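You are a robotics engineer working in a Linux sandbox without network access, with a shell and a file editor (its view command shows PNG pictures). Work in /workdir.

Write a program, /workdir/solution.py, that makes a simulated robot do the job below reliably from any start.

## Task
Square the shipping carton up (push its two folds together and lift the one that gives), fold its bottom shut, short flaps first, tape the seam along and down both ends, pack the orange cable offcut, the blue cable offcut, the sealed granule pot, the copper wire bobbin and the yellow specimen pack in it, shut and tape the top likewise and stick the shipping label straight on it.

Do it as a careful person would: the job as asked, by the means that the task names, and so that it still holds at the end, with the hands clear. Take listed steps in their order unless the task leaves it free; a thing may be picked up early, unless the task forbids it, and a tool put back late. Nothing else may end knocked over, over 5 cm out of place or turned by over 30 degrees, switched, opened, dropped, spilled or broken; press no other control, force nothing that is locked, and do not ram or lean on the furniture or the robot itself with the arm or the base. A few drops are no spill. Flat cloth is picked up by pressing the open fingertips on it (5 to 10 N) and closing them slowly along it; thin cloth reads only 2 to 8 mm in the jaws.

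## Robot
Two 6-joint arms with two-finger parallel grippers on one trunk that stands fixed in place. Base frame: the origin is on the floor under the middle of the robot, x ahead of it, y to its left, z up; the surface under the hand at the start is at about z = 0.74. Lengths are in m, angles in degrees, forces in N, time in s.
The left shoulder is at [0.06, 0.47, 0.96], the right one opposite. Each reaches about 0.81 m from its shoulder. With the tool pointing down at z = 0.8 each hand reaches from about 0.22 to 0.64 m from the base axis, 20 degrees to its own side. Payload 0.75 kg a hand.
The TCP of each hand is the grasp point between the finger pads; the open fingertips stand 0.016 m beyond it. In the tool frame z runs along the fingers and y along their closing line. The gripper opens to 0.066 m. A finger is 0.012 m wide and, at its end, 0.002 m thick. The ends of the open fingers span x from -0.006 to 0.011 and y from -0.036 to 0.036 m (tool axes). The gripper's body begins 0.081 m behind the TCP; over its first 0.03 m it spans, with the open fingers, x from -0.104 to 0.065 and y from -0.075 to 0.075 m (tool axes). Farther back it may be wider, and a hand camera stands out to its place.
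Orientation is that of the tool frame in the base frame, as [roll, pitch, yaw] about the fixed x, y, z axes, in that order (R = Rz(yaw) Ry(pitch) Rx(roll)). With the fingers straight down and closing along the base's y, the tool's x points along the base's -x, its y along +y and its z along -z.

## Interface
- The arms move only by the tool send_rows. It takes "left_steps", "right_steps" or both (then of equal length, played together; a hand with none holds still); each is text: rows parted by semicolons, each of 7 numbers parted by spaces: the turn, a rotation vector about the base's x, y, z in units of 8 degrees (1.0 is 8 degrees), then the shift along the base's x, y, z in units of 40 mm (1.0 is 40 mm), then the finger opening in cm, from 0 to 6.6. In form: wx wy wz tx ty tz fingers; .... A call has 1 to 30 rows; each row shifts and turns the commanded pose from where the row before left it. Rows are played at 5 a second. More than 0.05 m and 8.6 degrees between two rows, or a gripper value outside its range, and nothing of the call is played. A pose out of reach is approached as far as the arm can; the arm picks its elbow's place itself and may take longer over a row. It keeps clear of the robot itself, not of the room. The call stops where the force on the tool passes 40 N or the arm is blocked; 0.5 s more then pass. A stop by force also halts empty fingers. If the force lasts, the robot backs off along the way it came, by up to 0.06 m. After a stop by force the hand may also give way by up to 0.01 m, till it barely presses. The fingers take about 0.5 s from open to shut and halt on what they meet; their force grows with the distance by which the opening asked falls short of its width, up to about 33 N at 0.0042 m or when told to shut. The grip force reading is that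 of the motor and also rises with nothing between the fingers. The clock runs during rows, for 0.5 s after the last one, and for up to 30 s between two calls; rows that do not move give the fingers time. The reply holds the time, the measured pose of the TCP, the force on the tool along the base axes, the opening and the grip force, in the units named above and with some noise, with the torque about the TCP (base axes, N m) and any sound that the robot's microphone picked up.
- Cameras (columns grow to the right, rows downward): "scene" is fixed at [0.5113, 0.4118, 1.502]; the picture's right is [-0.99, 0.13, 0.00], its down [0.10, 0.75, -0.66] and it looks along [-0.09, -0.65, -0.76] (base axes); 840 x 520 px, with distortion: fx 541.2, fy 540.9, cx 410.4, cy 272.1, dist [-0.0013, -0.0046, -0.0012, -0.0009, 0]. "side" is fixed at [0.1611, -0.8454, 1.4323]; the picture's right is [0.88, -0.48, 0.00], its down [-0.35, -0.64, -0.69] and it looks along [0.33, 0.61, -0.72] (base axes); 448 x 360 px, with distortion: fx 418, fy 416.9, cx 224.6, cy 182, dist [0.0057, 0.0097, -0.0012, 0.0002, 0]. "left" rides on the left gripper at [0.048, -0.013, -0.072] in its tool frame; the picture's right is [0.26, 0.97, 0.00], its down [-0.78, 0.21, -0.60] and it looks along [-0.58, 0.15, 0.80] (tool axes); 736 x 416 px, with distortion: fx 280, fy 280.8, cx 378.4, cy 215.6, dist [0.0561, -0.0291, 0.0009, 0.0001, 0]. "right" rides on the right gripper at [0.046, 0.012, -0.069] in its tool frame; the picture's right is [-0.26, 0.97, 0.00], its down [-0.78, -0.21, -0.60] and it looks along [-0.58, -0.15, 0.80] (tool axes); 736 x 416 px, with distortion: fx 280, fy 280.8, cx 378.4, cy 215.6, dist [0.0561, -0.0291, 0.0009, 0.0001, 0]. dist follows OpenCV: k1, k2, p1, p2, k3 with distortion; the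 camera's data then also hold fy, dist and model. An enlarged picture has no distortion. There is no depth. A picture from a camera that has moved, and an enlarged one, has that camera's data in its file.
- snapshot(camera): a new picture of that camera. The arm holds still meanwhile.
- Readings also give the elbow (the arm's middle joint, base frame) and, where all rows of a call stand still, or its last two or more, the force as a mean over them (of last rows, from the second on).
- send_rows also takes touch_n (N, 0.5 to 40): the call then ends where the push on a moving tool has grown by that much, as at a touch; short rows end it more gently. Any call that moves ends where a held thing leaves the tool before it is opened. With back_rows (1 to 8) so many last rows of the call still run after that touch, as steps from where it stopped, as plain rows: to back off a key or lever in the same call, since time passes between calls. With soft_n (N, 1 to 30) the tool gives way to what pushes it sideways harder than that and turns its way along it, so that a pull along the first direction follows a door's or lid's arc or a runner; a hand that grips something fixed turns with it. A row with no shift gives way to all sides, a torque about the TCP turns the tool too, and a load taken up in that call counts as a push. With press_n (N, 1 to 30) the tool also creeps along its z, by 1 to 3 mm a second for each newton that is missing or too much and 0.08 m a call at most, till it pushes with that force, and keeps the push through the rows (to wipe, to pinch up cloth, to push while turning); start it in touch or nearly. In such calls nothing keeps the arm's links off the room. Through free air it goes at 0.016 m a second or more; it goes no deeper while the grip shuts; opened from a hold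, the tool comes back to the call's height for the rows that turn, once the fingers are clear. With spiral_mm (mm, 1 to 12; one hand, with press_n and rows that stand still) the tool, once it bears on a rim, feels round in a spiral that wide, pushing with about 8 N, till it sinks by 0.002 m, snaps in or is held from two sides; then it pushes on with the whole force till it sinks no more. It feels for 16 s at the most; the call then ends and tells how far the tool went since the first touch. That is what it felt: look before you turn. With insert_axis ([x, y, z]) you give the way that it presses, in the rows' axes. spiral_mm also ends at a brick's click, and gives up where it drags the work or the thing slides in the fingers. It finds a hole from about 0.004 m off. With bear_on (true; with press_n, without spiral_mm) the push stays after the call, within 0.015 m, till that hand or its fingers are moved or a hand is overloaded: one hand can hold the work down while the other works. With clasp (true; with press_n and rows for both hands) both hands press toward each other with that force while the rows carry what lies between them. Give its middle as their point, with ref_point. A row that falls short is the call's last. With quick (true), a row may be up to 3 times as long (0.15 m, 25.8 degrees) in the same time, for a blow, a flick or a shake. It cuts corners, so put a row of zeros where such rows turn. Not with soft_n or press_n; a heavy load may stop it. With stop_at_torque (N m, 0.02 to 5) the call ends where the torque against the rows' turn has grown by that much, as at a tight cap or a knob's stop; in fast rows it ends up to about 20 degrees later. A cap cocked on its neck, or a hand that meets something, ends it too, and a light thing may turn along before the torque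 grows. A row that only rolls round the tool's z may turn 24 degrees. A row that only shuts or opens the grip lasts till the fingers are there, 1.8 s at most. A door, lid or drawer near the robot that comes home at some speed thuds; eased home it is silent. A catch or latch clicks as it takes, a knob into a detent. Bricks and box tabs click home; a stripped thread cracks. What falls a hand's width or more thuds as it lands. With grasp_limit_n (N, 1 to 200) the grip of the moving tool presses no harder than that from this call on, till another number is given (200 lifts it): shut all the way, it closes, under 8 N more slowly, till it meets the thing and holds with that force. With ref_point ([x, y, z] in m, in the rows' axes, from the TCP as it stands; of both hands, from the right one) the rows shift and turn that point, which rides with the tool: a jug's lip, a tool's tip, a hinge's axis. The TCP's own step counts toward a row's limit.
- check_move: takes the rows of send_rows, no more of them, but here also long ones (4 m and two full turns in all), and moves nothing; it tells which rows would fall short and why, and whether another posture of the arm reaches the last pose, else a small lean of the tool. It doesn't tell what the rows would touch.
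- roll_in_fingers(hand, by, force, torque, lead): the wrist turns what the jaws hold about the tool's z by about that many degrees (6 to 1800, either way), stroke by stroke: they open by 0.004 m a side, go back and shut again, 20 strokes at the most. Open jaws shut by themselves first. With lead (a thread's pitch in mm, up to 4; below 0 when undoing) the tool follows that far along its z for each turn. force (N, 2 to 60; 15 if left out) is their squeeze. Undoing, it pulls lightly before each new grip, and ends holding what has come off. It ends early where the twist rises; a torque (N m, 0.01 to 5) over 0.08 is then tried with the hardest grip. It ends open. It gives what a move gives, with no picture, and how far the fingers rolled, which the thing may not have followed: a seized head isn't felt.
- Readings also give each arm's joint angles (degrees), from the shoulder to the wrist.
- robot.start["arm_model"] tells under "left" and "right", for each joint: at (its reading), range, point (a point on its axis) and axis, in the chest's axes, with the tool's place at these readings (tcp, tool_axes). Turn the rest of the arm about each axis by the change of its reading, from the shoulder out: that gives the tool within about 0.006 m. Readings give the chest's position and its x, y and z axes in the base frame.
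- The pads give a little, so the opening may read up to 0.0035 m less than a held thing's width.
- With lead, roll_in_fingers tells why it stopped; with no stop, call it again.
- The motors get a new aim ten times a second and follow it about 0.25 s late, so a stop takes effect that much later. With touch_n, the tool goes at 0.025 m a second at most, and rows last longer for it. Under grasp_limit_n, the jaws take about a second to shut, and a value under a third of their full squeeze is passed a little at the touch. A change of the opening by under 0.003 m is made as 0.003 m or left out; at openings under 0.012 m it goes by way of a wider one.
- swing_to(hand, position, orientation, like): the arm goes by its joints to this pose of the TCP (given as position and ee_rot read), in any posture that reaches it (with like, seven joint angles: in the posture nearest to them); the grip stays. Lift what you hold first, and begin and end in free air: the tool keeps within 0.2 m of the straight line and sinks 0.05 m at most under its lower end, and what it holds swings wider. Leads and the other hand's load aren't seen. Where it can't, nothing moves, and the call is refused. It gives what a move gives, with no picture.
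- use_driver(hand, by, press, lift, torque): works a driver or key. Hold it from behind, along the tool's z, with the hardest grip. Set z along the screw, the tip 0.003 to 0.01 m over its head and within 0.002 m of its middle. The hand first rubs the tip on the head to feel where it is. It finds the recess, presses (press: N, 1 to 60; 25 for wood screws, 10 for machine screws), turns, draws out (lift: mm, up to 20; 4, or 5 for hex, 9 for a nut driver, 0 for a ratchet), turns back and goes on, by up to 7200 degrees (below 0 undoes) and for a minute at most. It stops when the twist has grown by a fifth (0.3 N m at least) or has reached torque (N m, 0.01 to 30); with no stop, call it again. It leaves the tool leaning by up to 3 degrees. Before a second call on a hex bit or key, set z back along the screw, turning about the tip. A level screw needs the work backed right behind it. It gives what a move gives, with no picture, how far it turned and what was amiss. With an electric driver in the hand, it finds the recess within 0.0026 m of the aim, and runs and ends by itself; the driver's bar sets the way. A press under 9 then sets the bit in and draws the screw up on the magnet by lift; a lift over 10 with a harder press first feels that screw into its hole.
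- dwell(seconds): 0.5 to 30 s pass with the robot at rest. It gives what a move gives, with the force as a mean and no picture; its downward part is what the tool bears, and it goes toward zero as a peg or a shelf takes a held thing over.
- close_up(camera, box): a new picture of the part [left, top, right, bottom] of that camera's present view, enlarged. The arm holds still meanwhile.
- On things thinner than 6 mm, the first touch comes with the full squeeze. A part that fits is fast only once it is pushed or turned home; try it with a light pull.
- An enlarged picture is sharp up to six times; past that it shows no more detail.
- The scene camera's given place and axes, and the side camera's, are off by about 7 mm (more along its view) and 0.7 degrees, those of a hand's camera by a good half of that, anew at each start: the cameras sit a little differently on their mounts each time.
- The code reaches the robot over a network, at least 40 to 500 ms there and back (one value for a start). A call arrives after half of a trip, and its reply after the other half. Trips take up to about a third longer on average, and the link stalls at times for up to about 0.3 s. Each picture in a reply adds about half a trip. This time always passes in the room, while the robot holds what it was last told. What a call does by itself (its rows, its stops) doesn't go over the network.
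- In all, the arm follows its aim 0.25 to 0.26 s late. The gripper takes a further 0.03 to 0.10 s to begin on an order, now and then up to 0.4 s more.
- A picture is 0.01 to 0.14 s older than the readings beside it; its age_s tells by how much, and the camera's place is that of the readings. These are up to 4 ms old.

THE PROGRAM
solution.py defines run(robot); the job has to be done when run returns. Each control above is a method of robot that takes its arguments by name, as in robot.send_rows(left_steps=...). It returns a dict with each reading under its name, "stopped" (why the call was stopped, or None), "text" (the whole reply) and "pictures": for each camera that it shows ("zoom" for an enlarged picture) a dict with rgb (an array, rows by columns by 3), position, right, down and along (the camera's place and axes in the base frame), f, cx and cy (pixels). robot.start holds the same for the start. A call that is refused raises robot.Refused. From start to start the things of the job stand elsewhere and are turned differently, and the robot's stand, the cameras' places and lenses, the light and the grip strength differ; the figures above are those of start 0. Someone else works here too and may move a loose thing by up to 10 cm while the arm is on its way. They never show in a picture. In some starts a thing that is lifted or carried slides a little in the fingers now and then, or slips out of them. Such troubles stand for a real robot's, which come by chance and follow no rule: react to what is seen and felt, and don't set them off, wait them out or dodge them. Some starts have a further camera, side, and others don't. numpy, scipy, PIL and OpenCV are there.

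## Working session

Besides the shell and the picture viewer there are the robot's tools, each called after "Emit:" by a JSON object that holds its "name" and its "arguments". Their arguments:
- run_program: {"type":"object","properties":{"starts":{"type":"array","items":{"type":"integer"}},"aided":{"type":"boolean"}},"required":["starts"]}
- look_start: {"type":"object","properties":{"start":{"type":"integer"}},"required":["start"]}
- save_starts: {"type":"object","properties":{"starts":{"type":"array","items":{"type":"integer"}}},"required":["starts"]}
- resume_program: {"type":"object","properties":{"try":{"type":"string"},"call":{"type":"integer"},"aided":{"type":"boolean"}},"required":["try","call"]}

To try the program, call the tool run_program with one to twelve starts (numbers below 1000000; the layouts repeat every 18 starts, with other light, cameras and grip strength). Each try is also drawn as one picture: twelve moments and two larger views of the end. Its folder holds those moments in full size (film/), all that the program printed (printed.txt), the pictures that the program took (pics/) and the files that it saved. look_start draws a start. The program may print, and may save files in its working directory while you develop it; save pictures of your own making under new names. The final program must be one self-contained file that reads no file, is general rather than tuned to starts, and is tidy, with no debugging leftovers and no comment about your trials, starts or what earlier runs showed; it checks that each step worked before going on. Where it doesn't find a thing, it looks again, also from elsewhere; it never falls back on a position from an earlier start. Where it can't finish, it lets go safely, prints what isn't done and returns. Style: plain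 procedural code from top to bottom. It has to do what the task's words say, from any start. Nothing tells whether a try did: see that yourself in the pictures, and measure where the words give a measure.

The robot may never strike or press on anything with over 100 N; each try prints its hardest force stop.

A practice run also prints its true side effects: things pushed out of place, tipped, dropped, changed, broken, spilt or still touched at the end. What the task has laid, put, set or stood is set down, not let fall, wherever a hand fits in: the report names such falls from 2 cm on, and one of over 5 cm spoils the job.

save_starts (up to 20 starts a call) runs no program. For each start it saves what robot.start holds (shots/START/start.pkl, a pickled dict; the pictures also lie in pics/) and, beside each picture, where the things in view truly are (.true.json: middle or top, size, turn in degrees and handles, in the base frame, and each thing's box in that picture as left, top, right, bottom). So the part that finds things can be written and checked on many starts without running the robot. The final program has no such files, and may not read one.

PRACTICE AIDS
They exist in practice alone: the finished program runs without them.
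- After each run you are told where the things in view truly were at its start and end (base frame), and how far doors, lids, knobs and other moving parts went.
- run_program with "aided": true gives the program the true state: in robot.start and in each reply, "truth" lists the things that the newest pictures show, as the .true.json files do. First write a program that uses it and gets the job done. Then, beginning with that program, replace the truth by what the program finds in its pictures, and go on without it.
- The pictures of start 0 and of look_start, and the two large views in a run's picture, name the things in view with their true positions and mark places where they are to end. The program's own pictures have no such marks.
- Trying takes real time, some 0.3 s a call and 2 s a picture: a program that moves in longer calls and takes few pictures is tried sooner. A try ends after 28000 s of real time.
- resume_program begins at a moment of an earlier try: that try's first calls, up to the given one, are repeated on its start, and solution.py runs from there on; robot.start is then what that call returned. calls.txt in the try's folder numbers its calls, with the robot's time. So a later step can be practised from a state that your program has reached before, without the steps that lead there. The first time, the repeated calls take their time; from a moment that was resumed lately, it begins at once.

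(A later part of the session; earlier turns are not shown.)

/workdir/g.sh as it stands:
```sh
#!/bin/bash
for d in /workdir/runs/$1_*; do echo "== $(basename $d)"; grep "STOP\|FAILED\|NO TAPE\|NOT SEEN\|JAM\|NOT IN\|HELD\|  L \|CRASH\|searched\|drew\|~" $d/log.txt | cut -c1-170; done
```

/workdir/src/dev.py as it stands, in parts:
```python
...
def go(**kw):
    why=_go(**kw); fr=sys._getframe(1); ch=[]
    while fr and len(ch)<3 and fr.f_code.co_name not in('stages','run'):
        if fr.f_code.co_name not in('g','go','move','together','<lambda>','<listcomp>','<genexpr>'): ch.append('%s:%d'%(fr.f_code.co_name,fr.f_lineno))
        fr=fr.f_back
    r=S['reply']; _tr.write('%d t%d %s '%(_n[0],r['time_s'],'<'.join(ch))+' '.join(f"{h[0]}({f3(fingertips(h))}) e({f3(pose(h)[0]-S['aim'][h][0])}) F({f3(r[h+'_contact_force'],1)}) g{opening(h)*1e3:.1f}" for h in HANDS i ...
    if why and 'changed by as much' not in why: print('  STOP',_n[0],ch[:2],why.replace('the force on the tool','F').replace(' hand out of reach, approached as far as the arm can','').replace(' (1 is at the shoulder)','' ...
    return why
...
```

Emit:
{"name": "run_program", "arguments": {"starts": [121,131,139,157], "aided": true}}

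```text
start 121: the program ran to its end; ended at 1304 s after 664 calls; force stops 3, the hardest at 45 N; side effects: none; picture: runs/109_start121/film.png
truly, at the start (base frame, m): shipping carton middle [0.252, -0.233, 0.742], turned -84.0 degrees; orange cable offcut middle [0.283, -0.049, 0.754], turned 163.0 degrees; shipping carton inside top [0.208, -0.237, 0.828], turned -84.0 degrees; blue cable offcut middle [0.274, 0.023, 0.752], turned -3.0 degrees; sealed granule pot middle [0.345, 0.084, 0.76], turned -93.0 degrees; copper wire bobbin middle [0.372, 0.156, 0.758], turned 124.0 degrees; yellow specimen pack middle [0.521, 0.168, 0.754], turned 126.0 degrees; shipping label middle [0.481, 0.005, 0.815], turned -105.0 degrees; leaflet middle [0.601, -0.331, 0.873], turned -88.0 degrees; shipping carton back top flap middle [0.362, -0.393, 0.752], turned to 0.0 degrees (shut 90.0, open 0.0); shipping carton right top flap middle [0.362, -0.428, 0.745], turned to -0.0 degrees (shut 90.0, open 0.0); shipping carton back wall middle [0.269, -0.402, 0.752], turned to 178.0 degrees (shut 90.0, open 0.0); shipping carton right wall middle [0.272, -0.437, 0.745], turned to 2.0 degrees (shut 90.0, open 0.0); shipping carton front top flap middle [0.346, -0.224, 0.742], turned to 0.0 degrees (shut 90.0, open 0.0); shipping carton left top flap middle [0.338, -0.189, 0.749], turned to 0.0 degrees (shut 90.0, open 0.0); shipping carton back bottom flap middle [0.175, -0.411, 0.752], turned to 0.0 degrees (shut 90.0, open 0.0)
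truly, at the end (base frame, m): shipping carton middle [0.394, -0.155, 0.792], turned -61.0 degrees; orange cable offcut middle [0.346, -0.154, 0.761], turned 120.0 degrees; shipping carton inside top [0.318, -0.197, 0.748], turned -61.0 degrees; blue cable offcut middle [0.262, -0.203, 0.759], turned -60.0 degrees; sealed granule pot middle [0.316, -0.199, 0.763], turned 142.0 degrees; copper wire bobbin middle [0.313, -0.196, 0.801], turned -1.0 degrees; yellow specimen pack middle [0.278, -0.134, 0.761], turned -150.0 degrees; shipping label middle [0.481, 0.005, 0.815], turned -105.0 degrees; red tape gun middle [0.264, -0.41, 0.827], turned -49.0 degrees; shipping carton right top flap middle [0.356, -0.267, 0.839], turned to 90.2 degrees (shut 90.0, open 0.0); shipping carton right wall middle [0.377, -0.304, 0.792], turned to 89.3 degrees (shut 90.0, open 0.0); shipping carton back top flap middle [0.281, -0.219, 0.843], turned to 90.1 degrees (shut 90.0, open 0.0); shipping carton back wall middle [0.243, -0.24, 0.792], turned to 90.7 degrees (shut 90.0, open 0.0)
truly, parts that move: shipping carton back top flap turns from 90 (shut) to 0 (open) degrees: 0 at the start, -4.6 to 90.4 on the way, 90.1 at the end; shipping carton right top flap turns from 90 (shut) to 0 (open) degrees: -0 at the start, -27.5 to 148 on the way, 90.2 at the end; shipping carton back wall turns from 90 (shut) to 0 (open) degrees: 178 at the start, 45 to 178 on the way, 90.7 at the end; shipping carton right wall turns from 90 (shut) to 0 (open) degrees: 2 at the start, 2 to 135 on the way, 89.3 at the end; shipping carton front top flap turns from 90 (shut) to 0 (open) degrees: 0 at the start, -2.1 to 90.3 on the way, 90.2 at the end; shipping carton left top flap turns from 90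 (shut) to 0 (open) degrees: 0 at the start, -27.7 to 137 on the way, 90 at the end; shipping carton back bottom flap turns from 90 (shut) to 0 (open) degrees: 0 at the start, -0.3 to 90.3 on the way, 90 at the end; shipping carton left wall turns from 90 (shut) to 0 (open) degrees: 2 at the start, 2 to 135 on the way, 89.3 at the end

start 131: the program ran to its end; ended at 1438 s after 649 calls; force stops 1, the hardest at 40 N; side effects: none; picture: runs/109_start131/film.png
truly, at the start (base frame, m): shipping carton middle [0.432, -0.089, 0.742], turned -94.0 degrees; orange cable offcut middle [0.364, 0.096, 0.754], turned -3.0 degrees; shipping carton inside top [0.388, -0.086, 0.828], turned -94.0 degrees; blue cable offcut middle [0.255, 0.135, 0.752], turned -87.0 degrees; sealed granule pot middle [0.334, 0.379, 0.76], turned -25.0 degrees; copper wire bobbin middle [0.379, 0.257, 0.758], turned -136.0 degrees; yellow specimen pack middle [0.446, 0.182, 0.754], turned 84.0 degrees; shipping label middle [0.559, 0.157, 0.815], turned -98.0 degrees; shipping carton front bottom flap middle [0.339, -0.082, 0.742], turned to 0.0 degrees (shut 90.0, open 0.0); shipping carton left bottom flap middle [0.345, -0.048, 0.749], turned to 0.0 degrees (shut 90.0, open 0.0); shipping carton left wall middle [0.435, -0.054, 0.749], turned to 2.0 degrees (shut 90.0, open 0.0); shipping carton back bottom flap middle [0.326, -0.252, 0.752], turned to 0.0 degrees (shut 90.0, open 0.0); shipping carton back wall middle [0.42, -0.259, 0.752], turned to 178.0 degrees (shut 90.0, open 0.0); shipping carton left top flap middle [0.525, -0.061, 0.749], turned to 0.0 degrees (shut 90.0, open 0.0); shipping carton front top flap middle [0.526, -0.097, 0.742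], turned to 0.0 degrees (shut 90.0, open 0.0); shipping carton back top flap middle [0.513, -0.266, 0.752], turned to 0.0 degrees (shut 90.0, open 0.0)
truly, at the end (base frame, m): shipping carton middle [0.414, -0.1, 0.792], turned -49.0 degrees; orange cable offcut middle [0.372, -0.105, 0.761], turned 132.0 degrees; shipping carton inside top [0.349, -0.158, 0.748], turned -49.0 degrees; blue cable offcut middle [0.295, -0.173, 0.759], turned 131.0 degrees; sealed granule pot middle [0.353, -0.16, 0.763], turned -59.0 degrees; copper wire bobbin middle [0.347, -0.166, 0.801], turned -71.0 degrees; shipping label middle [0.362, -0.113, 0.845], turned -139.0 degrees; red tape gun middle [0.498, -0.485, 0.769], turned 10.0 degrees; shipping carton right top flap middle [0.401, -0.219, 0.839], turned to 90.7 degrees (shut 90.0, open 0.0); shipping carton back top flap middle [0.318, -0.189, 0.843], turned to 89.9 degrees (shut 90.0, open 0.0); shipping carton back wall middle [0.286, -0.218, 0.792], turned to 91.3 degrees (shut 90.0, open 0.0); shipping carton right wall middle [0.43, -0.251, 0.792], turned to 88.7 degrees (shut 90.0, open 0.0)
truly, parts that move: shipping carton front bottom flap turns from 90 (shut) to 0 (open) degrees: 0 at the start, -0.1 to 90.3 on the way, 90 at the end; shipping carton left bottom flap turns from 90 (shut) to 0 (open) degrees: 0 at the start, -28.2 to 143.3 on the way, 89.7 at the end; shipping carton left wall turns from 90 (shut) to 0 (open) degrees: 2 at the start, 2 to 135 on the way, 88.7 at the end; shipping carton back bottom flap turns from 90 (shut) to 0 (open) degrees: 0 at the start, 0 to 90.4 on the way, 90 at the end; shipping carton back wall turns from 90 (shut) to 0 (open) degrees: 178 at the start, 45 to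 178 on the way, 91.3 at the end; shipping carton left top flap turns from 90 (shut) to 0 (open) degrees: 0 at the start, -25.4 to 137 on the way, 90.1 at the end; shipping carton front top flap turns from 90 (shut) to 0 (open) degrees: 0 at the start, -2.3 to 90.4 on the way, 90.3 at the end; shipping carton back top flap turns from 90 (shut) to 0 (open) degrees: 0 at the start, -4.9 to 90.3 on the way, 89.9 at the end

start 139: the program ran to its end; ended at 1320 s after 621 calls; force stops 0; side effects: ship gun is still touched; picture: runs/109_start139/film.png
truly, at the start (base frame, m): shipping carton middle [0.252, -0.233, 0.742], turned -84.0 degrees; orange cable offcut middle [0.283, -0.049, 0.754], turned 163.0 degrees; shipping carton inside top [0.208, -0.237, 0.828], turned -84.0 degrees; blue cable offcut middle [0.274, 0.023, 0.752], turned -3.0 degrees; sealed granule pot middle [0.345, 0.084, 0.76], turned -93.0 degrees; copper wire bobbin middle [0.372, 0.156, 0.758], turned 124.0 degrees; yellow specimen pack middle [0.521, 0.168, 0.754], turned 126.0 degrees; shipping label middle [0.481, 0.005, 0.815], turned -105.0 degrees; leaflet middle [0.601, -0.331, 0.873], turned -88.0 degrees; shipping carton back top flap middle [0.362, -0.393, 0.752], turned to 0.0 degrees (shut 90.0, open 0.0); label feeder middle [0.506, -0.001, 0.777], turned -105.0 degrees; shipping carton right top flap middle [0.362, -0.428, 0.745], turned to -0.0 degrees (shut 90.0, open 0.0); shipping carton back wall middle [0.269, -0.402, 0.752], turned to 178.0 degrees (shut 90.0, open 0.0); shipping carton right wall middle [0.272, -0.437, 0.745], turned to 2.0 degrees (shut 90.0, open 0.0); shipping carton front top flap middle [0.346, -0.224, 0.742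], turned to 0.0 degrees (shut 90.0, open 0.0); shipping carton left top flap middle [0.338, -0.189, 0.749], turned to 0.0 degrees (shut 90.0, open 0.0)
truly, at the end (base frame, m): shipping carton middle [0.394, -0.155, 0.792], turned -62.0 degrees; orange cable offcut middle [0.35, -0.152, 0.761], turned 119.0 degrees; shipping carton inside top [0.318, -0.196, 0.748], turned -62.0 degrees; blue cable offcut middle [0.263, -0.201, 0.759], turned -63.0 degrees; sealed granule pot middle [0.32, -0.205, 0.763], turned 138.0 degrees; copper wire bobbin middle [0.32, -0.201, 0.801], turned -1.0 degrees; yellow specimen pack middle [0.285, -0.136, 0.761], turned -151.0 degrees; shipping label middle [0.481, 0.005, 0.815], turned -105.0 degrees; shipping carton right top flap middle [0.355, -0.266, 0.838], turned to 91.2 degrees (shut 90.0, open 0.0); shipping carton right wall middle [0.376, -0.304, 0.792], turned to 89.6 degrees (shut 90.0, open 0.0); red tape gun middle [0.24, -0.026, 0.866], turned -68.0 degrees; shipping carton back top flap middle [0.28, -0.218, 0.843], turned to 90.1 degrees (shut 90.0, open 0.0); shipping carton back wall middle [0.242, -0.238, 0.792], turned to 90.4 degrees (shut 90.0, open 0.0)
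truly, parts that move: shipping carton back top flap turns from 90 (shut) to 0 (open) degrees: 0 at the start, -1.7 to 90.4 on the way, 90.1 at the end; shipping carton right top flap turns from 90 (shut) to 0 (open) degrees: -0 at the start, -29.5 to 149.5 on the way, 91.2 at the end; shipping carton back wall turns from 90 (shut) to 0 (open) degrees: 178 at the start, 45 to 178 on the way, 90.4 at the end; shipping carton right wall turns from 90 (shut) to 0 (open) degrees: 2 at the start, 2 to 135 on the way, 89.6 at the end; shipping carton front top flap turns from 90 (shut) to 0 (open) degrees: 0 at the start, -1.2 to 90.4 on the way, 90.3 at the end; shipping carton left top flap turns from 90 (shut) to 0 (open) degrees: 0 at the start, -25.3 to 137 on the way, 92.2 at the end; shipping carton right bottom flap turns from 90 (shut) to 0 (open) degrees: -0 at the start, -30.7 to 147.5 on the way, 89.7 at the end; shipping carton back bottom flap turns from 90 (shut) to 0 (open) degrees: 0 at the start, 0 to 90.5 on the way, 90 at the end

start 157: the program ran to its end; ended at 1462 s after 696 calls; force stops 3, the hardest at 48 N; side effects: none; picture: runs/109_start157/film.png
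truly, at the start (base frame, m): shipping carton middle [0.252, -0.233, 0.742], turned -84.0 degrees; orange cable offcut middle [0.283, -0.049, 0.754], turned 163.0 degrees; shipping carton inside top [0.208, -0.237, 0.828], turned -84.0 degrees; blue cable offcut middle [0.274, 0.023, 0.752], turned -3.0 degrees; sealed granule pot middle [0.345, 0.084, 0.76], turned -93.0 degrees; copper wire bobbin middle [0.372, 0.156, 0.758], turned 124.0 degrees; yellow specimen pack middle [0.521, 0.168, 0.754], turned 126.0 degrees; shipping label middle [0.481, 0.005, 0.815], turned -105.0 degrees; shipping carton back top flap middle [0.362, -0.393, 0.752], turned to 0.0 degrees (shut 90.0, open 0.0); shipping carton back wall middle [0.269, -0.402, 0.752], turned to 178.0 degrees (shut 90.0, open 0.0); shipping carton front top flap middle [0.346, -0.224, 0.742], turned to 0.0 degrees (shut 90.0, open 0.0); leaflet middle [0.601, -0.331, 0.873], turned -88.0 degrees; shipping carton left top flap middle [0.338, -0.189, 0.749], turned to 0.0 degrees (shut 90.0, open 0.0); shipping carton back bottom flap middle [0.175, -0.411, 0.752], turned to 0.0 degrees (shut 90.0, open 0.0); shipping carton left wall middle [0.249, -0.198, 0.749], turned to 2.0 degrees (shut 90.0, open 0.0); shipping carton front bottom flap middle [0.159, -0.242, 0.742], turned to 0.0 degrees (shut 90.0, open 0.0)
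truly, at the end (base frame, m): shipping carton middle [0.491, -0.377, 0.792], turned -58.0 degrees; orange cable offcut middle [0.444, -0.373, 0.761], turned 123.0 degrees; shipping carton inside top [0.417, -0.423, 0.748], turned -58.0 degrees; blue cable offcut middle [0.36, -0.428, 0.759], turned -58.0 degrees; sealed granule pot middle [0.415, -0.426, 0.763], turned 147.0 degrees; copper wire bobbin middle [0.416, -0.425, 0.801], turned 2.0 degrees; yellow specimen pack middle [0.378, -0.36, 0.761], turned -147.0 degrees; shipping label middle [0.481, 0.005, 0.815], turned -105.0 degrees; shipping carton back top flap middle [0.381, -0.447, 0.843], turned to 89.9 degrees (shut 90.0, open 0.0); shipping carton back wall middle [0.344, -0.47, 0.792], turned to 90.4 degrees (shut 90.0, open 0.0); shipping carton right top flap middle [0.459, -0.49, 0.838], turned to 91.1 degrees (shut 90.0, open 0.0); shipping carton left top flap middle [0.376, -0.357, 0.839], turned to 90.0 degrees (shut 90.0, open 0.0); shipping carton front top flap middle [0.454, -0.4, 0.843], turned to 90.3 degrees (shut 90.0, open 0.0); red tape gun middle [0.216, -0.352, 0.786], turned -91.0 degrees; shipping carton right wall middle [0.482, -0.527, 0.792], turned to 89.6 degrees (shut 90.0, open 0.0); shipping carton left wall middle [0.353, -0.32, 0.792], turned to 89.6 degrees (shut 90.0, open 0.0)
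truly, parts that move: shipping carton back top flap turns from 90 (shut) to 0 (open) degrees: 0 at the start, -3.9 to 90.4 on the way, 89.9 at the end; shipping carton back wall turns from 90 (shut) to 0 (open) degrees: 178 at the start, 45 to 178 on the way, 90.4 at the end; shipping carton front top flap turns from 90 (shut) to 0 (open) degrees: 0 at the start, -1.2 to 90.4 on the way, 90.3 at the end; shipping carton left top flap turns from 90 (shut) to 0 (open) degrees: 0 at the start, -27.8 to 137 on the way, 90 at the end; shipping carton back bottom flap turns from 90 (shut) to 0 (open) degrees: 0 at the start, 0 to 90.5 on the way, 90 at the end; shipping carton left wall turns from 90 (shut) to 0 (open) degrees: 2 at the start, 2 to 135 on the way, 89.6 at the end; shipping carton front bottom flap turns from 90 (shut) to 0 (open) degrees: 0 at the start, 0 to 90.3 on the way, 90 at the end; shipping carton left bottom flap turns from 90 (shut) to 0 (open) degrees: 0 at the start, -28.1 to 141.8 on the way, 89.7 at the end
```

```bash
cd /workdir; ./g.sh 109; for s in 121 139; do echo; echo == $s; awk '/MARK longs2/{f=1} f' runs/109_start$s/log.txt | cut -c1-150 | head -70; done
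```

```text
== 109_start121
  STOP 86 ['open_flat:1313', 'square_up:1853'] stopped in row 12 (left hand): F passed its limit at 40 N (the readings are from after the
  STOP 88 ['open_flat:1314', 'square_up:1853'] stopped in row 7 (right hand): F passed its limit at 45 N (the readings are from after the
    ~ 243 snap
  STOP 331 ['touch:253', 'put_in:1712'] right: row 2 (row 2: joint 6 at its end; short by 0.004 m and 1.0 degrees)
  STOP 586 ['roll:1604', 'tape_wall:1617'] right: row 4 (row 4: the arm would meet the other arm; short by 0.003 m and 0.0 degrees)
  STOP 588 ['roll:1604', 'tape_wall:1617'] right: row 1 (row 1: the arm would meet the other arm; short by 0.012 m and 1.0 degrees)
  STOP 590 ['roll:1604', 'tape_wall:1617'] right: row 1 (row 1: the arm would meet the other arm; short by 0.011 m and 1.0 degrees)
  STOP 592 ['roll:1604', 'tape_wall:1617'] right: row 1 (row 1: the arm would meet the other arm; short by 0.012 m and 1.0 degrees)
  STOP 594 ['roll:1604', 'tape_wall:1617'] right: row 1 (row 1: the arm would meet the other arm; short by 0.012 m and 1.0 degrees)
  STOP 596 ['roll:1604', 'tape_wall:1617'] right: row 1 (row 1: the arm would meet the other arm; short by 0.006 m and 1.0 degrees)
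  STOP 598 ['roll:1604', 'tape_wall:1617'] right: row 1 (row 1: the arm would meet the other arm; short by 0.01 m and 1.0 degrees)
  STOP 600 ['roll:1604', 'tape_wall:1617'] right: row 1 (row 1: the arm would meet the other arm; short by 0.012 m and 1.0 degrees)
  STOP 602 ['roll:1604', 'tape_wall:1617'] right: row 1 (row 1: the arm would meet the other arm; short by 0.011 m and 1.0 degrees)
  STOP 604 ['roll:1604', 'tape_wall:1617'] right: row 1 (row 1: the arm would meet the other arm; short by 0.012 m and 1.0 degrees)
  STOP 606 ['roll:1604', 'tape_wall:1617'] right: row 1 (row 1: the arm would meet the other arm; short by 0.012 m and 2.0 degrees)
  STOP 608 ['roll:1604', 'tape_wall:1617'] right: row 1 (row 1: the arm would meet the other arm; short by 0.011 m and 1.0 degrees)
  STOP 610 ['roll:1604', 'tape_wall:1617'] right: row 1 (row 1: the arm would meet the other arm; short by 0.011 m and 1.0 degrees)
  STOP 612 ['roll:1604', 'tape_wall:1617'] right: row 1 (row 1: the arm would meet the other arm; short by 0.012 m and 1.0 degrees)
  STOP 614 ['roll:1604', 'tape_wall:1617'] right: row 1 (row 1: the arm would meet the other arm; short by 0.011 m and 1.0 degrees)
  STOP 616 ['roll:1604', 'tape_wall:1620'] right: row 1 (row 1: the arm would meet the other arm; short by 0.009 m and 1.0 degrees)
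  STOP 618 ['roll:1604', 'tape_seam:1637'] right: row 1 (row 1: the arm would meet the other arm; short by 0.013 m and 4.0 degrees)
  STOP 622 ['travel:777', 'put_gun_down:1564'] stopped in row 4 (right hand): F passed its limit at 40 N (the readings are from after the
    ~ 623 snap
  STOP 624 ['put_gun_down:1566', 'tape_up:1671'] right: row 30 (row 30: the arm would meet the robot's body; short by 0.004 m and 0.0 degre
  STOP 625 ['put_gun_down:1567', 'tape_up:1671'] right: row 7 (row 7: the arm would meet the robot's body; short by 0.003 m and 1.0 degrees
  NO TAPE 632 left
FAILED pics2 661 the tape gun was not found
== 109_start131
  STOP 81 ['open_flat:1312', 'square_up:1853'] stopped in row 26 (right hand): F passed its limit at 40 N (the readings are from after th
    ~ 231 snap
  STOP 300 ['touch:253', 'set_down:979'] left: row 6 (row 6: the arm would meet the robot's body; short by 0.004 m and 0.0 degrees)
  STOP 315 ['travel:777', 'put_in:1700'] right: row 9 (row 9: joint 5 at its end; short by 0.003 m and 2.0 degrees)
    ~ 595 snap, rip, snap
  HELD 624 (-63, 90) 1 4 0 33 17 46/62
   L [0.362, -0.113, 0.845] off 0.0 tilt 0 [0.844, 0.845]
== 109_start139
    ~ 206 snap
  STOP 295 ['touch:253', 'put_in:1712'] right: row 1 (row 1: joint 6 at its end; short by 0.005 m and 1.0 degrees)
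  STOP 550 ['hold_down:1611', 'tape_seam:1634'] left: row 17 (row 17: the arm would meet the other arm; short by 0.004 m and 0.0 degrees)
  STOP 562 ['roll:1604', 'tape_wall:1617'] right: row 1 (row 1: the arm would meet the other arm; short by 0.008 m and 1.0 degrees)
  STOP 564 ['roll:1604', 'tape_wall:1617'] right: row 6 (row 6: the arm would meet the other arm; short by 0.003 m and 1.0 degrees)
  STOP 586 ['roll:1604', 'tape_seam:1637'] right: row 3 (row 3: the arm would meet the other arm; short by 0.007 m and 2.0 degrees)
    ~ 590 snap
FAILED pics2 618 the tape gun was not found
== 109_start157
  STOP 86 ['open_flat:1313', 'square_up:1853'] stopped in row 10 (left hand): F passed its limit at 40 N (the readings are from after the
  STOP 88 ['open_flat:1314', 'square_up:1853'] stopped in row 7 (right hand): F passed its limit at 48 N (the readings are from after the
    ~ 243 snap
  NO TAPE 255 left
    ~ 298 snap
  STOP 387 ['touch:253', 'put_in:1712'] right: row 1 (row 1: joint 6 at its end; short by 0.005 m and 1.0 degrees)
    ~ 617 snap, rip, snap, rip, rip, rip
  STOP 639 ['hold_down:1611', 'tape_seam:1634'] left: row 19 (row 19: the arm would meet the other arm; short by 0.006 m and 0.0 degrees)
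  STOP 643 ['roll:1604', 'tape_wall:1617'] right: row 4 (row 4: the arm would meet the other arm; short by 0.003 m and 0.0 degrees)
  STOP 645 ['roll:1604', 'tape_wall:1617'] right: row 1 (row 1: the arm would meet the other arm; short by 0.012 m and 1.0 degrees)
  STOP 647 ['roll:1604', 'tape_wall:1617'] right: row 1 (row 1: the arm would meet the other arm; short by 0.012 m and 1.0 degrees)
  STOP 649 ['roll:1604', 'tape_wall:1617'] right: row 1 (row 1: the arm would meet the other arm; short by 0.012 m and 1.0 degrees)
  STOP 651 ['roll:1604', 'tape_wall:1617'] right: row 1 (row 1: the arm would meet the other arm; short by 0.012 m and 1.0 degrees)
  STOP 655 ['roll:1604', 'tape_wall:1617'] right: row 1 (row 1: the arm would meet the other arm; short by 0.021 m and 3.0 degrees)
  STOP 657 ['roll:1604', 'tape_wall:1617'] right: row 1 (row 1: the arm would meet the other arm; short by 0.01 m and 1.0 degrees)
  STOP 659 ['roll:1604', 'tape_wall:1617'] right: row 1 (row 1: the arm would meet the other arm; short by 0.01 m and 1.0 degrees)
  STOP 661 ['roll:1604', 'tape_wall:1617'] right: row 1 (row 1: the arm would meet the other arm; short by 0.01 m and 1.0 degrees)
  STOP 663 ['roll:1604', 'tape_wall:1617'] right: row 1 (row 1: the arm would meet the other arm; short by 0.011 m and 1.0 degrees)
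  STOP 665 ['roll:1604', 'tape_wall:1617'] right: row 1 (row 1: the arm would meet the other arm; short by 0.01 m and 1.0 degrees)
  STOP 667 ['roll:1604', 'tape_wall:1617'] right: row 1 (row 1: the arm would meet the other arm; short by 0.01 m and 1.0 degrees)
  STOP 669 ['roll:1604', 'tape_wall:1617'] right: row 1 (row 1: the arm would meet the other arm; short by 0.01 m and 1.0 degrees)
  STOP 671 ['roll:1604', 'tape_wall:1617'] right: row 1 (row 1: the arm would meet the other arm; short by 0.01 m and 1.0 degrees)
  STOP 673 ['roll:1604', 'tape_wall:1620'] right: row 1 (row 1: the arm would meet the other arm; short by 0.008 m and 1.0 degrees)
  STOP 675 ['roll:1604', 'tape_seam:1637'] right: row 1 (row 1: the arm would meet the other arm; short by 0.013 m and 4.0 degrees)
  STOP 679 ['travel:777', 'put_gun_down:1564'] stopped in row 3 (right hand): F passed its limit at 40 N (the readings are from after the
  STOP 681 ['put_gun_down:1566', 'tape_up:1671'] right: row 12 (row 12: the arm would meet the robot's body; short by 0.005 m and 0.0 degre
  STOP 682 ['put_gun_down:1567', 'tape_up:1671'] right: row 9 (row 9: the arm would meet the robot's body; short by 0.003 m and 1.0 degrees
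    ~ 684 snap
  NOT SEEN 693 upright
FAILED pics2 693 the carton was not found

== 121
MARK longs2 call 534 t= 1113.1
  GUN 548 47 0 -3 0 -5 37/64 grip 23.1
   T 550 gun(465 -461 827) C(397 -160 792) yaw-61 W=89 rb=90 bt=52 ft=52 lt=88 rt=90
   T 553 gun(469 -463 829) C(397 -160 792) yaw-61 W=89 lb=90 bt=52 ft=52 lt=88 rt=90
   T 555 gun(469 -463 829) C(397 -160 792) yaw-61 W=89 bb=90 bt=90 ft=90 lt=90 rt=90
   T 557 gun(460 -451 831) C(397 -160 792) yaw-61 W=89 bb=90 bt=90 ft=90 lt=90 rt=90
   T 559 gun(460 -450 832) C(397 -160 792) yaw-61 W=89 bb=90 bt=90 ft=90 lt=90 rt=90
   T 561 gun(454 -439 888) C(394 -155 792) yaw-61 W=89 bb=90 bt=90 ft=90 lt=90 rt=90
   T 563 gun(455 -439 889) C(394 -155 792) yaw-61 W=89 bb=90 lb=90 bt=89 ft=90 lt=90
   T 566 gun(401 -338 1022) C(394 -155 792) yaw-61 W=89 bb=90 lb=90 bt=89 ft=90 lt=90
   T 569 gun(396 -335 998) C(394 -155 792) yaw-61 W=89 bb=90 lb=90 bt=90 ft=90 lt=90
   T 571 gun(361 -283 998) C(394 -155 792) yaw-61 W=89 bb=90 lb=90 bt=90 ft=90 lt=90
   T 573 gun(362 -282 998) C(394 -155 792) yaw-61 W=89 lb=90 bt=90 ft=90 lt=90 rt=90
   T 576 gun(277 -134 1002) C(394 -155 792) yaw-61 W=89 lb=90 bt=90 ft=90 lt=90 rt=90
   T 579 gun(188 22 955) C(394 -155 792) yaw-61 W=89 lb=90 bt=90 ft=90 lt=90 rt=90
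   T 581 gun(187 22 955) C(394 -155 792) yaw-61 W=89 bt=90 ft=90 lt=90 rt=90
   T 583 gun(187 22 954) C(394 -155 792) yaw-61 W=89 bb=90 bt=90 ft=90 lt=90 rt=90
   T 585 gun(187 20 922) C(394 -155 792) yaw-61 W=89 bb=90 bt=90 ft=90 lt=90 rt=90
  STOP 586 ['roll:1604', 'tape_wall:1617'] right: row 4 (row 4: the arm would meet the other arm; short by 0.003 m and 0.0 degrees)
   T 587 gun(192 17 920) C(394 -155 792) yaw-61 W=89 bb=90 bt=90 ft=90 lt=90 rt=90
  STOP 588 ['roll:1604', 'tape_wall:1617'] right: row 1 (row 1: the arm would meet the other arm; short by 0.012 m and 1.0 degrees)
   T 589 gun(192 17 920) C(394 -155 792) yaw-61 W=89 bb=90 bt=90 ft=90 lt=90 rt=90
  STOP 590 ['roll:1604', 'tape_wall:1617'] right: row 1 (row 1: the arm would meet the other arm; short by 0.011 m and 1.0 degrees)
   T 591 gun(192 17 920) C(394 -155 792) yaw-61 W=89 bb=90 bt=90 ft=90 lt=90 rt=90
  STOP 592 ['roll:1604', 'tape_wall:1617'] right: row 1 (row 1: the arm would meet the other arm; short by 0.012 m and 1.0 degrees)
   T 593 gun(192 17 920) C(394 -155 792) yaw-61 W=89 bb=90 bt=90 ft=90 lt=90 rt=90
  STOP 594 ['roll:1604', 'tape_wall:1617'] right: row 1 (row 1: the arm would meet the other arm; short by 0.012 m and 1.0 degrees)
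   T 595 gun(192 17 921) C(394 -155 792) yaw-61 W=89 bb=90 bt=90 ft=90 lt=90 rt=90
  STOP 596 ['roll:1604', 'tape_wall:1617'] right: row 1 (row 1: the arm would meet the other arm; short by 0.006 m and 1.0 degrees)
   T 597 gun(192 17 921) C(394 -155 792) yaw-61 W=89 bb=90 bt=90 ft=90 lt=90 rt=90
  STOP 598 ['roll:1604', 'tape_wall:1617'] right: row 1 (row 1: the arm would meet the other arm; short by 0.01 m and 1.0 degrees)
   T 599 gun(192 17 921) C(394 -155 792) yaw-61 W=89 bb=90 bt=90 ft=90 lt=90 rt=90
  STOP 600 ['roll:1604', 'tape_wall:1617'] right: row 1 (row 1: the arm would meet the other arm; short by 0.012 m and 1.0 degrees)
   T 601 gun(192 17 921) C(394 -155 792) yaw-61 W=89 bb=90 bt=90 ft=90 lt=90 rt=90
  STOP 602 ['roll:1604', 'tape_wall:1617'] right: row 1 (row 1: the arm would meet the other arm; short by 0.011 m and 1.0 degrees)
   T 603 gun(192 17 922) C(394 -155 792) yaw-61 W=89 bb=90 bt=90 ft=90 lt=90 rt=90
  STOP 604 ['roll:1604', 'tape_wall:1617'] right: row 1 (row 1: the arm would meet the other arm; short by 0.012 m and 1.0 degrees)
   T 605 gun(192 17 922) C(394 -155 792) yaw-61 W=89 bb=90 bt=90 ft=90 lt=90 rt=90
  STOP 606 ['roll:1604', 'tape_wall:1617'] right: row 1 (row 1: the arm would meet the other arm; short by 0.012 m and 2.0 degrees)
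   T 607 gun(192 17 922) C(394 -155 792) yaw-61 W=89 bb=90 bt=90 ft=90 lt=90 rt=90
  STOP 608 ['roll:1604', 'tape_wall:1617'] right: row 1 (row 1: the arm would meet the other arm; short by 0.011 m and 1.0 degrees)
   T 609 gun(192 17 922) C(394 -155 792) yaw-61 W=89 bb=90 bt=90 ft=90 lt=90 rt=90
  STOP 610 ['roll:1604', 'tape_wall:1617'] right: row 1 (row 1: the arm would meet the other arm; short by 0.011 m and 1.0 degrees)
   T 611 gun(192 17 922) C(394 -155 792) yaw-61 W=89 bb=90 bt=90 ft=90 lt=90 rt=90
  STOP 612 ['roll:1604', 'tape_wall:1617'] right: row 1 (row 1: the arm would meet the other arm; short by 0.012 m and 1.0 degrees)
   T 613 gun(192 17 923) C(394 -155 792) yaw-61 W=89 bb=90 bt=90 ft=90 lt=90 rt=90
  STOP 614 ['roll:1604', 'tape_wall:1617'] right: row 1 (row 1: the arm would meet the other arm; short by 0.011 m and 1.0 degrees)
   T 615 gun(192 17 923) C(394 -155 792) yaw-61 W=89 bb=90 bt=90 ft=90 lt=90 rt=90
  STOP 616 ['roll:1604', 'tape_wall:1620'] right: row 1 (row 1: the arm would meet the other arm; short by 0.009 m and 1.0 degrees)
   T 617 gun(192 17 923) C(394 -155 792) yaw-61 W=89 bb=90 bt=90 ft=90 lt=90 rt=90
  STOP 618 ['roll:1604', 'tape_seam:1637'] right: row 1 (row 1: the arm would meet the other arm; short by 0.013 m and 4.0 degrees)
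   T 619 gun(193 17 923) C(394 -155 792) yaw-61 W=89 bb=90 bt=90 ft=90 lt=90 rt=90
   T 621 gun(193 17 924) C(394 -155 792) yaw-61 W=89 bt=90 ft=90 lt=90 rt=90
  STOP 622 ['travel:777', 'put_gun_down:1564'] stopped in row 4 (right hand): F passed its limit at 40 N (the readings are from after the
    ~ 623 snap
  STOP 624 ['put_gun_down:1566', 'tape_up:1671'] right: row 30 (row 30: the arm would meet the robot's body; short by 0.004 m and 0.0 degre
  STOP 625 ['put_gun_down:1567', 'tape_up:1671'] right: row 7 (row 7: the arm would meet the robot's body; short by 0.003 m and 1.0 degrees
  BOX 630 upright 320 -197 -61 0 88 86 91 85 226/283
   T  C(394 -155 792) yaw-61 W=89 lb=90 bt=90 ft=90 lt=90 rt=90
  NO TAPE 632 left
FAILED pics2 661 the tape gun was not found

== 139
MARK longs2 call 502 t= 1126.0
  GUN 517 65 0 3 0 14 40/61 grip 27.0
   T 519 gun(466 -459 827) C(397 -160 792) yaw-62 W=90 rb=90 bt=52 ft=52 lt=88 rt=91
   T 522 gun(466 -465 829) C(397 -160 792) yaw-62 W=90 fb=90 bt=52 ft=52 lt=88 rt=91
   T 524 gun(467 -465 830) C(397 -160 792) yaw-62 W=90 bb=90 fb=90 bt=90 ft=90 lt=90 rt=91
   T 526 gun(457 -451 831) C(397 -160 792) yaw-62 W=90 bb=90 fb=90 bt=90 ft=90 lt=90 rt=91
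   T 528 gun(457 -449 833) C(397 -160 792) yaw-62 W=90 bb=90 fb=90 bt=90 ft=90 lt=90 rt=91
   T 530 gun(452 -438 888) C(394 -155 792) yaw-62 W=90 bb=90 fb=90 bt=90 ft=90 lt=90 rt=91
   T 532 gun(453 -438 889) C(394 -155 792) yaw-62 W=90 fb=90 lb=90 bt=89 ft=90 lt=90
   T 534 gun(401 -338 1020) C(394 -155 792) yaw-62 W=90 fb=90 lb=90 bt=89 ft=90 lt=90
   T 537 gun(398 -337 996) C(394 -155 792) yaw-62 W=90 fb=90 lb=90 bt=90 ft=90 lt=90
   T 539 gun(367 -281 997) C(394 -155 792) yaw-62 W=90 fb=90 lb=90 bt=90 ft=90 lt=90
   T 541 gun(367 -280 997) C(394 -155 792) yaw-62 W=90 fb=90 bt=90 ft=90 lt=90 rt=91
   T 544 gun(287 -132 1001) C(394 -155 792) yaw-62 W=90 fb=90 bt=90 ft=90 lt=90 rt=91
   T 547 gun(202 -5 951) C(394 -155 792) yaw-62 W=90 fb=90 bt=90 ft=90 lt=90 rt=91
   T 549 gun(202 -5 950) C(394 -155 792) yaw-62 W=90 bt=90 ft=90 lt=90 rt=91
  STOP 550 ['hold_down:1611', 'tape_seam:1634'] left: row 17 (row 17: the arm would meet the other arm; short by 0.004 m and 0.0 degrees)
   T 551 gun(202 -5 950) C(394 -155 792) yaw-62 W=90 bb=90 fb=90 bt=90 ft=90 lt=90 rt=91
   T 553 gun(202 -1 937) C(394 -155 792) yaw-62 W=90 bb=90 fb=90 bt=90 ft=90 lt=90 rt=91
   T 555 gun(210 -2 937) C(394 -155 792) yaw-62 W=90 bb=90 fb=90 bt=90 ft=90 lt=90 rt=91
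   T 557 gun(215 -2 940) C(394 -155 792) yaw-62 W=90 bb=90 fb=90 bt=90 ft=90 lt=91 rt=91
   T 559 gun(216 -1 938) C(394 -155 792) yaw-62 W=90 bb=90 fb=90 bt=90 ft=90 lt=91 rt=91
   T 561 gun(217 -1 937) C(394 -155 792) yaw-62 W=90 bb=90 fb=90 bt=90 ft=90 lt=91 rt=91
  STOP 562 ['roll:1604', 'tape_wall:1617'] right: row 1 (row 1: the arm would meet the other arm; short by 0.008 m and 1.0 degrees)
   T 563 gun(217 -1 937) C(394 -155 792) yaw-62 W=90 bb=90 fb=90 bt=90 ft=90 lt=91 rt=91
  STOP 564 ['roll:1604', 'tape_wall:1617'] right: row 6 (row 6: the arm would meet the other arm; short by 0.003 m and 1.0 degrees)
   T 565 gun(220 -2 938) C(394 -155 792) yaw-62 W=90 bb=90 fb=90 bt=90 ft=90 lt=91 rt=91
   T 567 gun(225 -7 932) C(394 -155 792) yaw-62 W=90 bb=90 fb=90 bt=90 ft=90 lt=92 rt=92
   T 569 gun(225 -7 932) C(394 -155 792) yaw-62 W=90 bb=90 fb=90 bt=90 ft=90 lt=92 rt=92
   T 571 gun(225 -7 932) C(394 -155 792) yaw-62 W=90 bb=90 fb=90 bt=90 ft=90 lt=92 rt=92
   T 573 gun(225 -7 932) C(394 -155 792) yaw-62 W=90 bb=90 fb=90 bt=90 ft=90 lt=92 rt=92
   T 575 gun(197 -11 931) C(394 -155 792) yaw-62 W=90 bb=90 fb=90 bt=90 ft=90 lt=92 rt=92
   T 577 gun(199 -10 931) C(394 -155 792) yaw-62 W=90 bb=90 fb=90 bt=90 ft=90 lt=92 rt=92
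   T 579 gun(202 -10 931) C(394 -155 792) yaw-62 W=90 bb=90 fb=90 bt=90 ft=90 lt=92 rt=92
   T 581 gun(204 -11 932) C(394 -155 792) yaw-62 W=90 bb=90 fb=90 bt=90 ft=90 lt=92 rt=92
   T 583 gun(207 -14 933) C(394 -155 792) yaw-62 W=90 bb=90 fb=90 bt=90 ft=90 lt=92 rt=92
   T 585 gun(207 -16 922) C(394 -155 792) yaw-62 W=90 bb=90 fb=90 bt=90 ft=90 lt=92 rt=92
  STOP 586 ['roll:1604', 'tape_seam:1637'] right: row 3 (row 3: the arm would meet the other arm; short by 0.007 m and 2.0 degrees)
   T 587 gun(210 -14 930) C(394 -155 792) yaw-62 W=90 bb=90 fb=90 bt=90 ft=90 lt=92 rt=92
   T 589 gun(210 -13 931) C(394 -155 792) yaw-62 W=90 fb=90 bt=90 ft=90 lt=92 rt=92
    ~ 590 snap
FAILED pics2 618 the tape gun was not found
```

```bash
cd /workdir && for s in 121; do n=$(grep "MARK longs2" runs/109_start$s/log.txt | awk '{print $4}'); awk -v n=$n '$1>=n || $1=="rip"' runs/109_start$s/trace.txt | awk '!/rip/{f=1} f' | sed 's/<tape_up:[0-9]*//; s/<listcomp>//' | cut -c1-170 | tail -75; done
```

```text
542 t1135 take_gun:1548 r(365 -680 838) e(-3 0 -9) F(8 -5 -10) g21.8
543 t1138 take_gun:1549 r(365 -682 918) e(-2 -1 -9) F(1 1 -11) g21.8
544 t1139 grip:243<take_gun:1550 r(366 -682 918) e(-2 -1 -9) F(2 -2 -9) g21.8
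546 t1148 travel:777<sees_gun:1576 r(373 -253 1113) e(3 -3 -5) F(-1 0 0) g21.8
547 t1149 travel:777<look_from:810<sees_gun:1584 l(245 -68 1134) e(-1 1 -2) F(4 -12 5) g66.0
549 t1154 travel:777<tape_seam:1622 r(499 -473 859) e(-4 1 -4) F(1 -1 -2) g21.8
551 t1155 settle:263<tape_seam:1623 r(503 -473 861) e(1 0 -2) F(-8 4 -1) g21.8
552 t1157 travel:777<hold_down:1610<tape_seam:1624 l(324 -194 913) e(1 10 -11) F(-5 14 0) g66.0
554 t1162 hold_down:1611<tape_seam:1624 l(323 -218 855) e(0 -13 46) F(-2 9 17) g66.0
556 t1164 roll:1604<tape_wall:1617<tape_seam:1625 r(494 -461 864) e(0 -2 -2) F(9 -7 -12) g21.8
   rip x1
558 t1166 roll:1604<tape_wall:1617<tape_seam:1625 r(493 -458 866) e(3 -9 0) F(13 -12 -9) g22.1
   rip x2
560 t1171 roll:1604<tape_wall:1620<tape_seam:1625 r(488 -446 921) e(1 -1 -2) F(-1 0 -11) g22.6
562 t1174 tape_seam:1626 l(288 -152 855) e(-1 -9 31) F(1 -6 4) g66.0
565 t1182 roll:1604<tape_seam:1627 r(416 -313 1056) e(4 -1 0) F(2 0 -8) g21.8
567 t1182 settle:263<tape_seam:1628 r(411 -313 1057) e(0 -1 0) F(9 2 -1) g21.8
   rip x1
568 t1185 roll:1604<tape_seam:1629 r(411 -312 1033) e(1 1 11) F(8 2 11) g21.8
   rip x2
570 t1189 roll:1604<tape_seam:1630 r(377 -259 1034) e(-1 -2 12) F(-4 -5 1) g21.8
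572 t1192 tape_seam:1631 l(428 -71 933) e(0 -7 9) F(-2 2 -5) g66.0
   rip x6
   rip x2
575 t1202 roll:1604<tape_seam:1632 r(293 -108 1037) e(0 0 17) F(0 -8 5) g21.8
578 t1210 roll:1604<tape_seam:1633 r(195 65 954) e(-4 0 -9) F(2 -20 -3) g21.8
580 t1213 travel:777<hold_down:1610<tape_seam:1634 l(319 -207 927) e(-4 -3 3) F(-8 17 -1) g0.0
582 t1218 hold_down:1611<tape_seam:1634 l(333 -211 854) e(9 -6 45) F(2 -3 20) g0.0
584 t1221 roll:1604<tape_seam:1635 r(194 63 921) e(-5 -2 -10) F(-1 3 -1) g21.8
586 t1222 roll:1604<tape_wall:1617<tape_seam:1636 r(199 61 919) e(0 0 0) F(-4 22 -8) g21.8 STOP right hand out of reach, approached as far as the arm can: row 4 (row 
588 t1223 roll:1604<tape_wall:1617<tape_seam:1636 r(199 61 919) e(0 0 0) F(-2 21 -9) g21.8 STOP right hand out of reach, approached as far as the arm can: row 1 (row 
590 t1224 roll:1604<tape_wall:1617<tape_seam:1636 r(200 61 919) e(0 0 0) F(-2 19 -9) g21.8 STOP right hand out of reach, approached as far as the arm can: row 1 (row 
592 t1225 roll:1604<tape_wall:1617<tape_seam:1636 r(199 61 919) e(0 0 0) F(-2 18 -7) g21.8 STOP right hand out of reach, approached as far as the arm can: row 1 (row 
594 t1226 roll:1604<tape_wall:1617<tape_seam:1636 r(199 61 920) e(0 0 0) F(-3 17 -8) g21.8 STOP right hand out of reach, approached as far as the arm can: row 1 (row 
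596 t1227 roll:1604<tape_wall:1617<tape_seam:1636 r(200 61 920) e(0 0 0) F(-2 16 -8) g21.8 STOP right hand out of reach, approached as far as the arm can: row 1 (row 
598 t1228 roll:1604<tape_wall:1617<tape_seam:1636 r(200 61 920) e(0 0 0) F(-1 16 -8) g21.8 STOP right hand out of reach, approached as far as the arm can: row 1 (row 
600 t1229 roll:1604<tape_wall:1617<tape_seam:1636 r(200 61 920) e(0 0 0) F(-2 14 -7) g21.8 STOP right hand out of reach, approached as far as the arm can: row 1 (row 
602 t1230 roll:1604<tape_wall:1617<tape_seam:1636 r(200 61 920) e(0 0 0) F(-3 14 -8) g21.8 STOP right hand out of reach, approached as far as the arm can: row 1 (row 
604 t1231 roll:1604<tape_wall:1617<tape_seam:1636 r(200 61 921) e(0 0 0) F(-2 14 -7) g21.8 STOP right hand out of reach, approached as far as the arm can: row 1 (row 
606 t1232 roll:1604<tape_wall:1617<tape_seam:1636 r(200 61 921) e(0 0 0) F(-2 12 -8) g21.8 STOP right hand out of reach, approached as far as the arm can: row 1 (row 
608 t1232 roll:1604<tape_wall:1617<tape_seam:1636 r(200 61 921) e(0 0 0) F(-1 10 -8) g21.8 STOP right hand out of reach, approached as far as the arm can: row 1 (row 
610 t1233 roll:1604<tape_wall:1617<tape_seam:1636 r(200 61 922) e(0 0 0) F(-1 10 -8) g21.8 STOP right hand out of reach, approached as far as the arm can: row 1 (row 
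612 t1234 roll:1604<tape_wall:1617<tape_seam:1636 r(200 61 922) e(0 0 0) F(-1 9 -8) g21.8 STOP right hand out of reach, approached as far as the arm can: row 1 (row 
614 t1235 roll:1604<tape_wall:1617<tape_seam:1636 r(200 61 922) e(0 0 0) F(0 9 -8) g21.8 STOP right hand out of reach, approached as far as the arm can: row 1 (row 
616 t1236 roll:1604<tape_wall:1620<tape_seam:1636 r(200 61 923) e(0 0 0) F(-2 10 -7) g21.8 STOP right hand out of reach, approached as far as the arm can: row 1 (row 
618 t1237 roll:1604<tape_seam:1637 r(200 61 923) e(0 0 0) F(-1 8 -7) g21.8 STOP right hand out of reach, approached as far as the arm can: row 1 (row 
620 t1239 tape_seam:1638 l(466 -124 908) e(3 1 0) F(-12 14 0) g0.0
622 t1241 travel:777<put_gun_down:1564 r(192 52 953) e(0 0 0) F(0 -6 -3) g21.8 STOP stopped in row 4 (right hand): the force on the tool passed its limit 
624 t1254 put_gun_down:1566 r(281 -274 885) e(0 0 0) F(-2 9 11) g24.0 STOP right hand out of reach, approached as far as the arm can: row 30 (row
625 t1257 put_gun_down:1567 r(285 -283 883) e(0 0 0) F(0 12 11) g24.0 STOP right hand out of reach, approached as far as the arm can: row 7 (row 
626 t1258 grip:243<let_go:940<put_gun_down:1568 r(285 -285 882) e(0 -2 -1) F(-2 11 11) g44.4
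627 t1260 let_go:941<put_gun_down:1568 r(237 -285 906) e(-1 -11 -9) F(5 -2 -13) g44.4
628 t1265 travel:777<sees_carton:1140<see_carton:1149 l(300 -61 996) e(2 -4 13) F(3 -6 -2) g66.0 r(260 -386 1030) e(-1 -10 -10) F(6 0 5) g66.0
631 t1267 travel:777<look_from:810<shows_tape:1645 l(250 -43 895) e(-1 3 6) F(4 -11 -2) g66.0
633 t1271 travel:777<look_from:810<take_gun:1540 r(329 -685 941) e(-1 2 0) F(-7 5 -3) g66.0
635 t1274 travel:777<search:851<take_gun:1541 l(275 297 1075) e(5 -3 11) F(1 0 -5) g66.0
636 t1276 travel:777<look_from:810<search:852 r(271 -568 1029) e(2 -2 0) F(6 -3 2) g66.0
638 t1277 travel:777<search:851<take_gun:1541 l(270 301 1063) e(-1 1 -1) F(5 -6 5) g66.0
639 t1278 travel:777<look_from:810<search:852 r(388 -490 976) e(-2 -1 2) F(-8 0 -2) g66.0
641 t1279 travel:777<search:851<take_gun:1541 l(267 299 1065) e(-3 -1 1) F(-5 5 -5) g66.0
642 t1281 travel:777<look_from:810<search:852 r(312 -674 1025) e(3 6 -4) F(-7 6 -5) g66.0
644 t1282 travel:777<search:851<take_gun:1541 l(270 300 1063) e(0 0 -1) F(-5 4 -4) g66.0
645 t1284 travel:777<look_from:810<search:852 r(208 -546 989) e(0 -3 5) F(4 -3 4) g66.0
647 t1285 travel:777<search:851<take_gun:1541 l(271 299 1065) e(1 -1 1) F(3 -4 2) g66.0
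648 t1287 travel:777<look_from:810<search:852 r(338 -489 937) e(-1 -1 -2) F(-7 0 -1) g66.0
650 t1288 travel:777<search:851<take_gun:1541 l(269 300 1064) e(-1 0 0) F(5 -3 3) g66.0
651 t1290 travel:777<look_from:810<search:852 r(207 -600 1084) e(2 0 -1) F(2 0 -5) g66.0
653 t1291 travel:777<search:851<take_gun:1541 l(269 300 1064) e(-1 0 0) F(0 0 -3) g66.0
654 t1292 travel:777<look_from:810<search:852 r(327 -589 1052) e(-2 -1 0) F(-7 3 -5) g66.0
656 t1294 travel:777<search:851<take_gun:1541 l(272 300 1065) e(2 0 1) F(-2 0 -3) g66.0
657 t1295 travel:777<look_from:810<search:852 r(438 -490 989) e(-4 0 -4) F(-11 0 -3) g66.0
659 t1296 travel:777<search:851<take_gun:1541 l(269 300 1065) e(-1 0 1) F(1 0 3) g66.0
660 t1299 travel:777<look_from:810<search:852 r(382 -713 992) e(4 0 -1) F(-9 8 -4) g66.0
663 t1300 travel:777<clear_hands:1887 l(270 299 1063) e(0 -1 -1) F(0 0 4) g66.0
664 t1304 travel:777<clear_hands:1887 r(269 -554 1068) e(-1 -4 4) F(6 -3 3) g66.0
```

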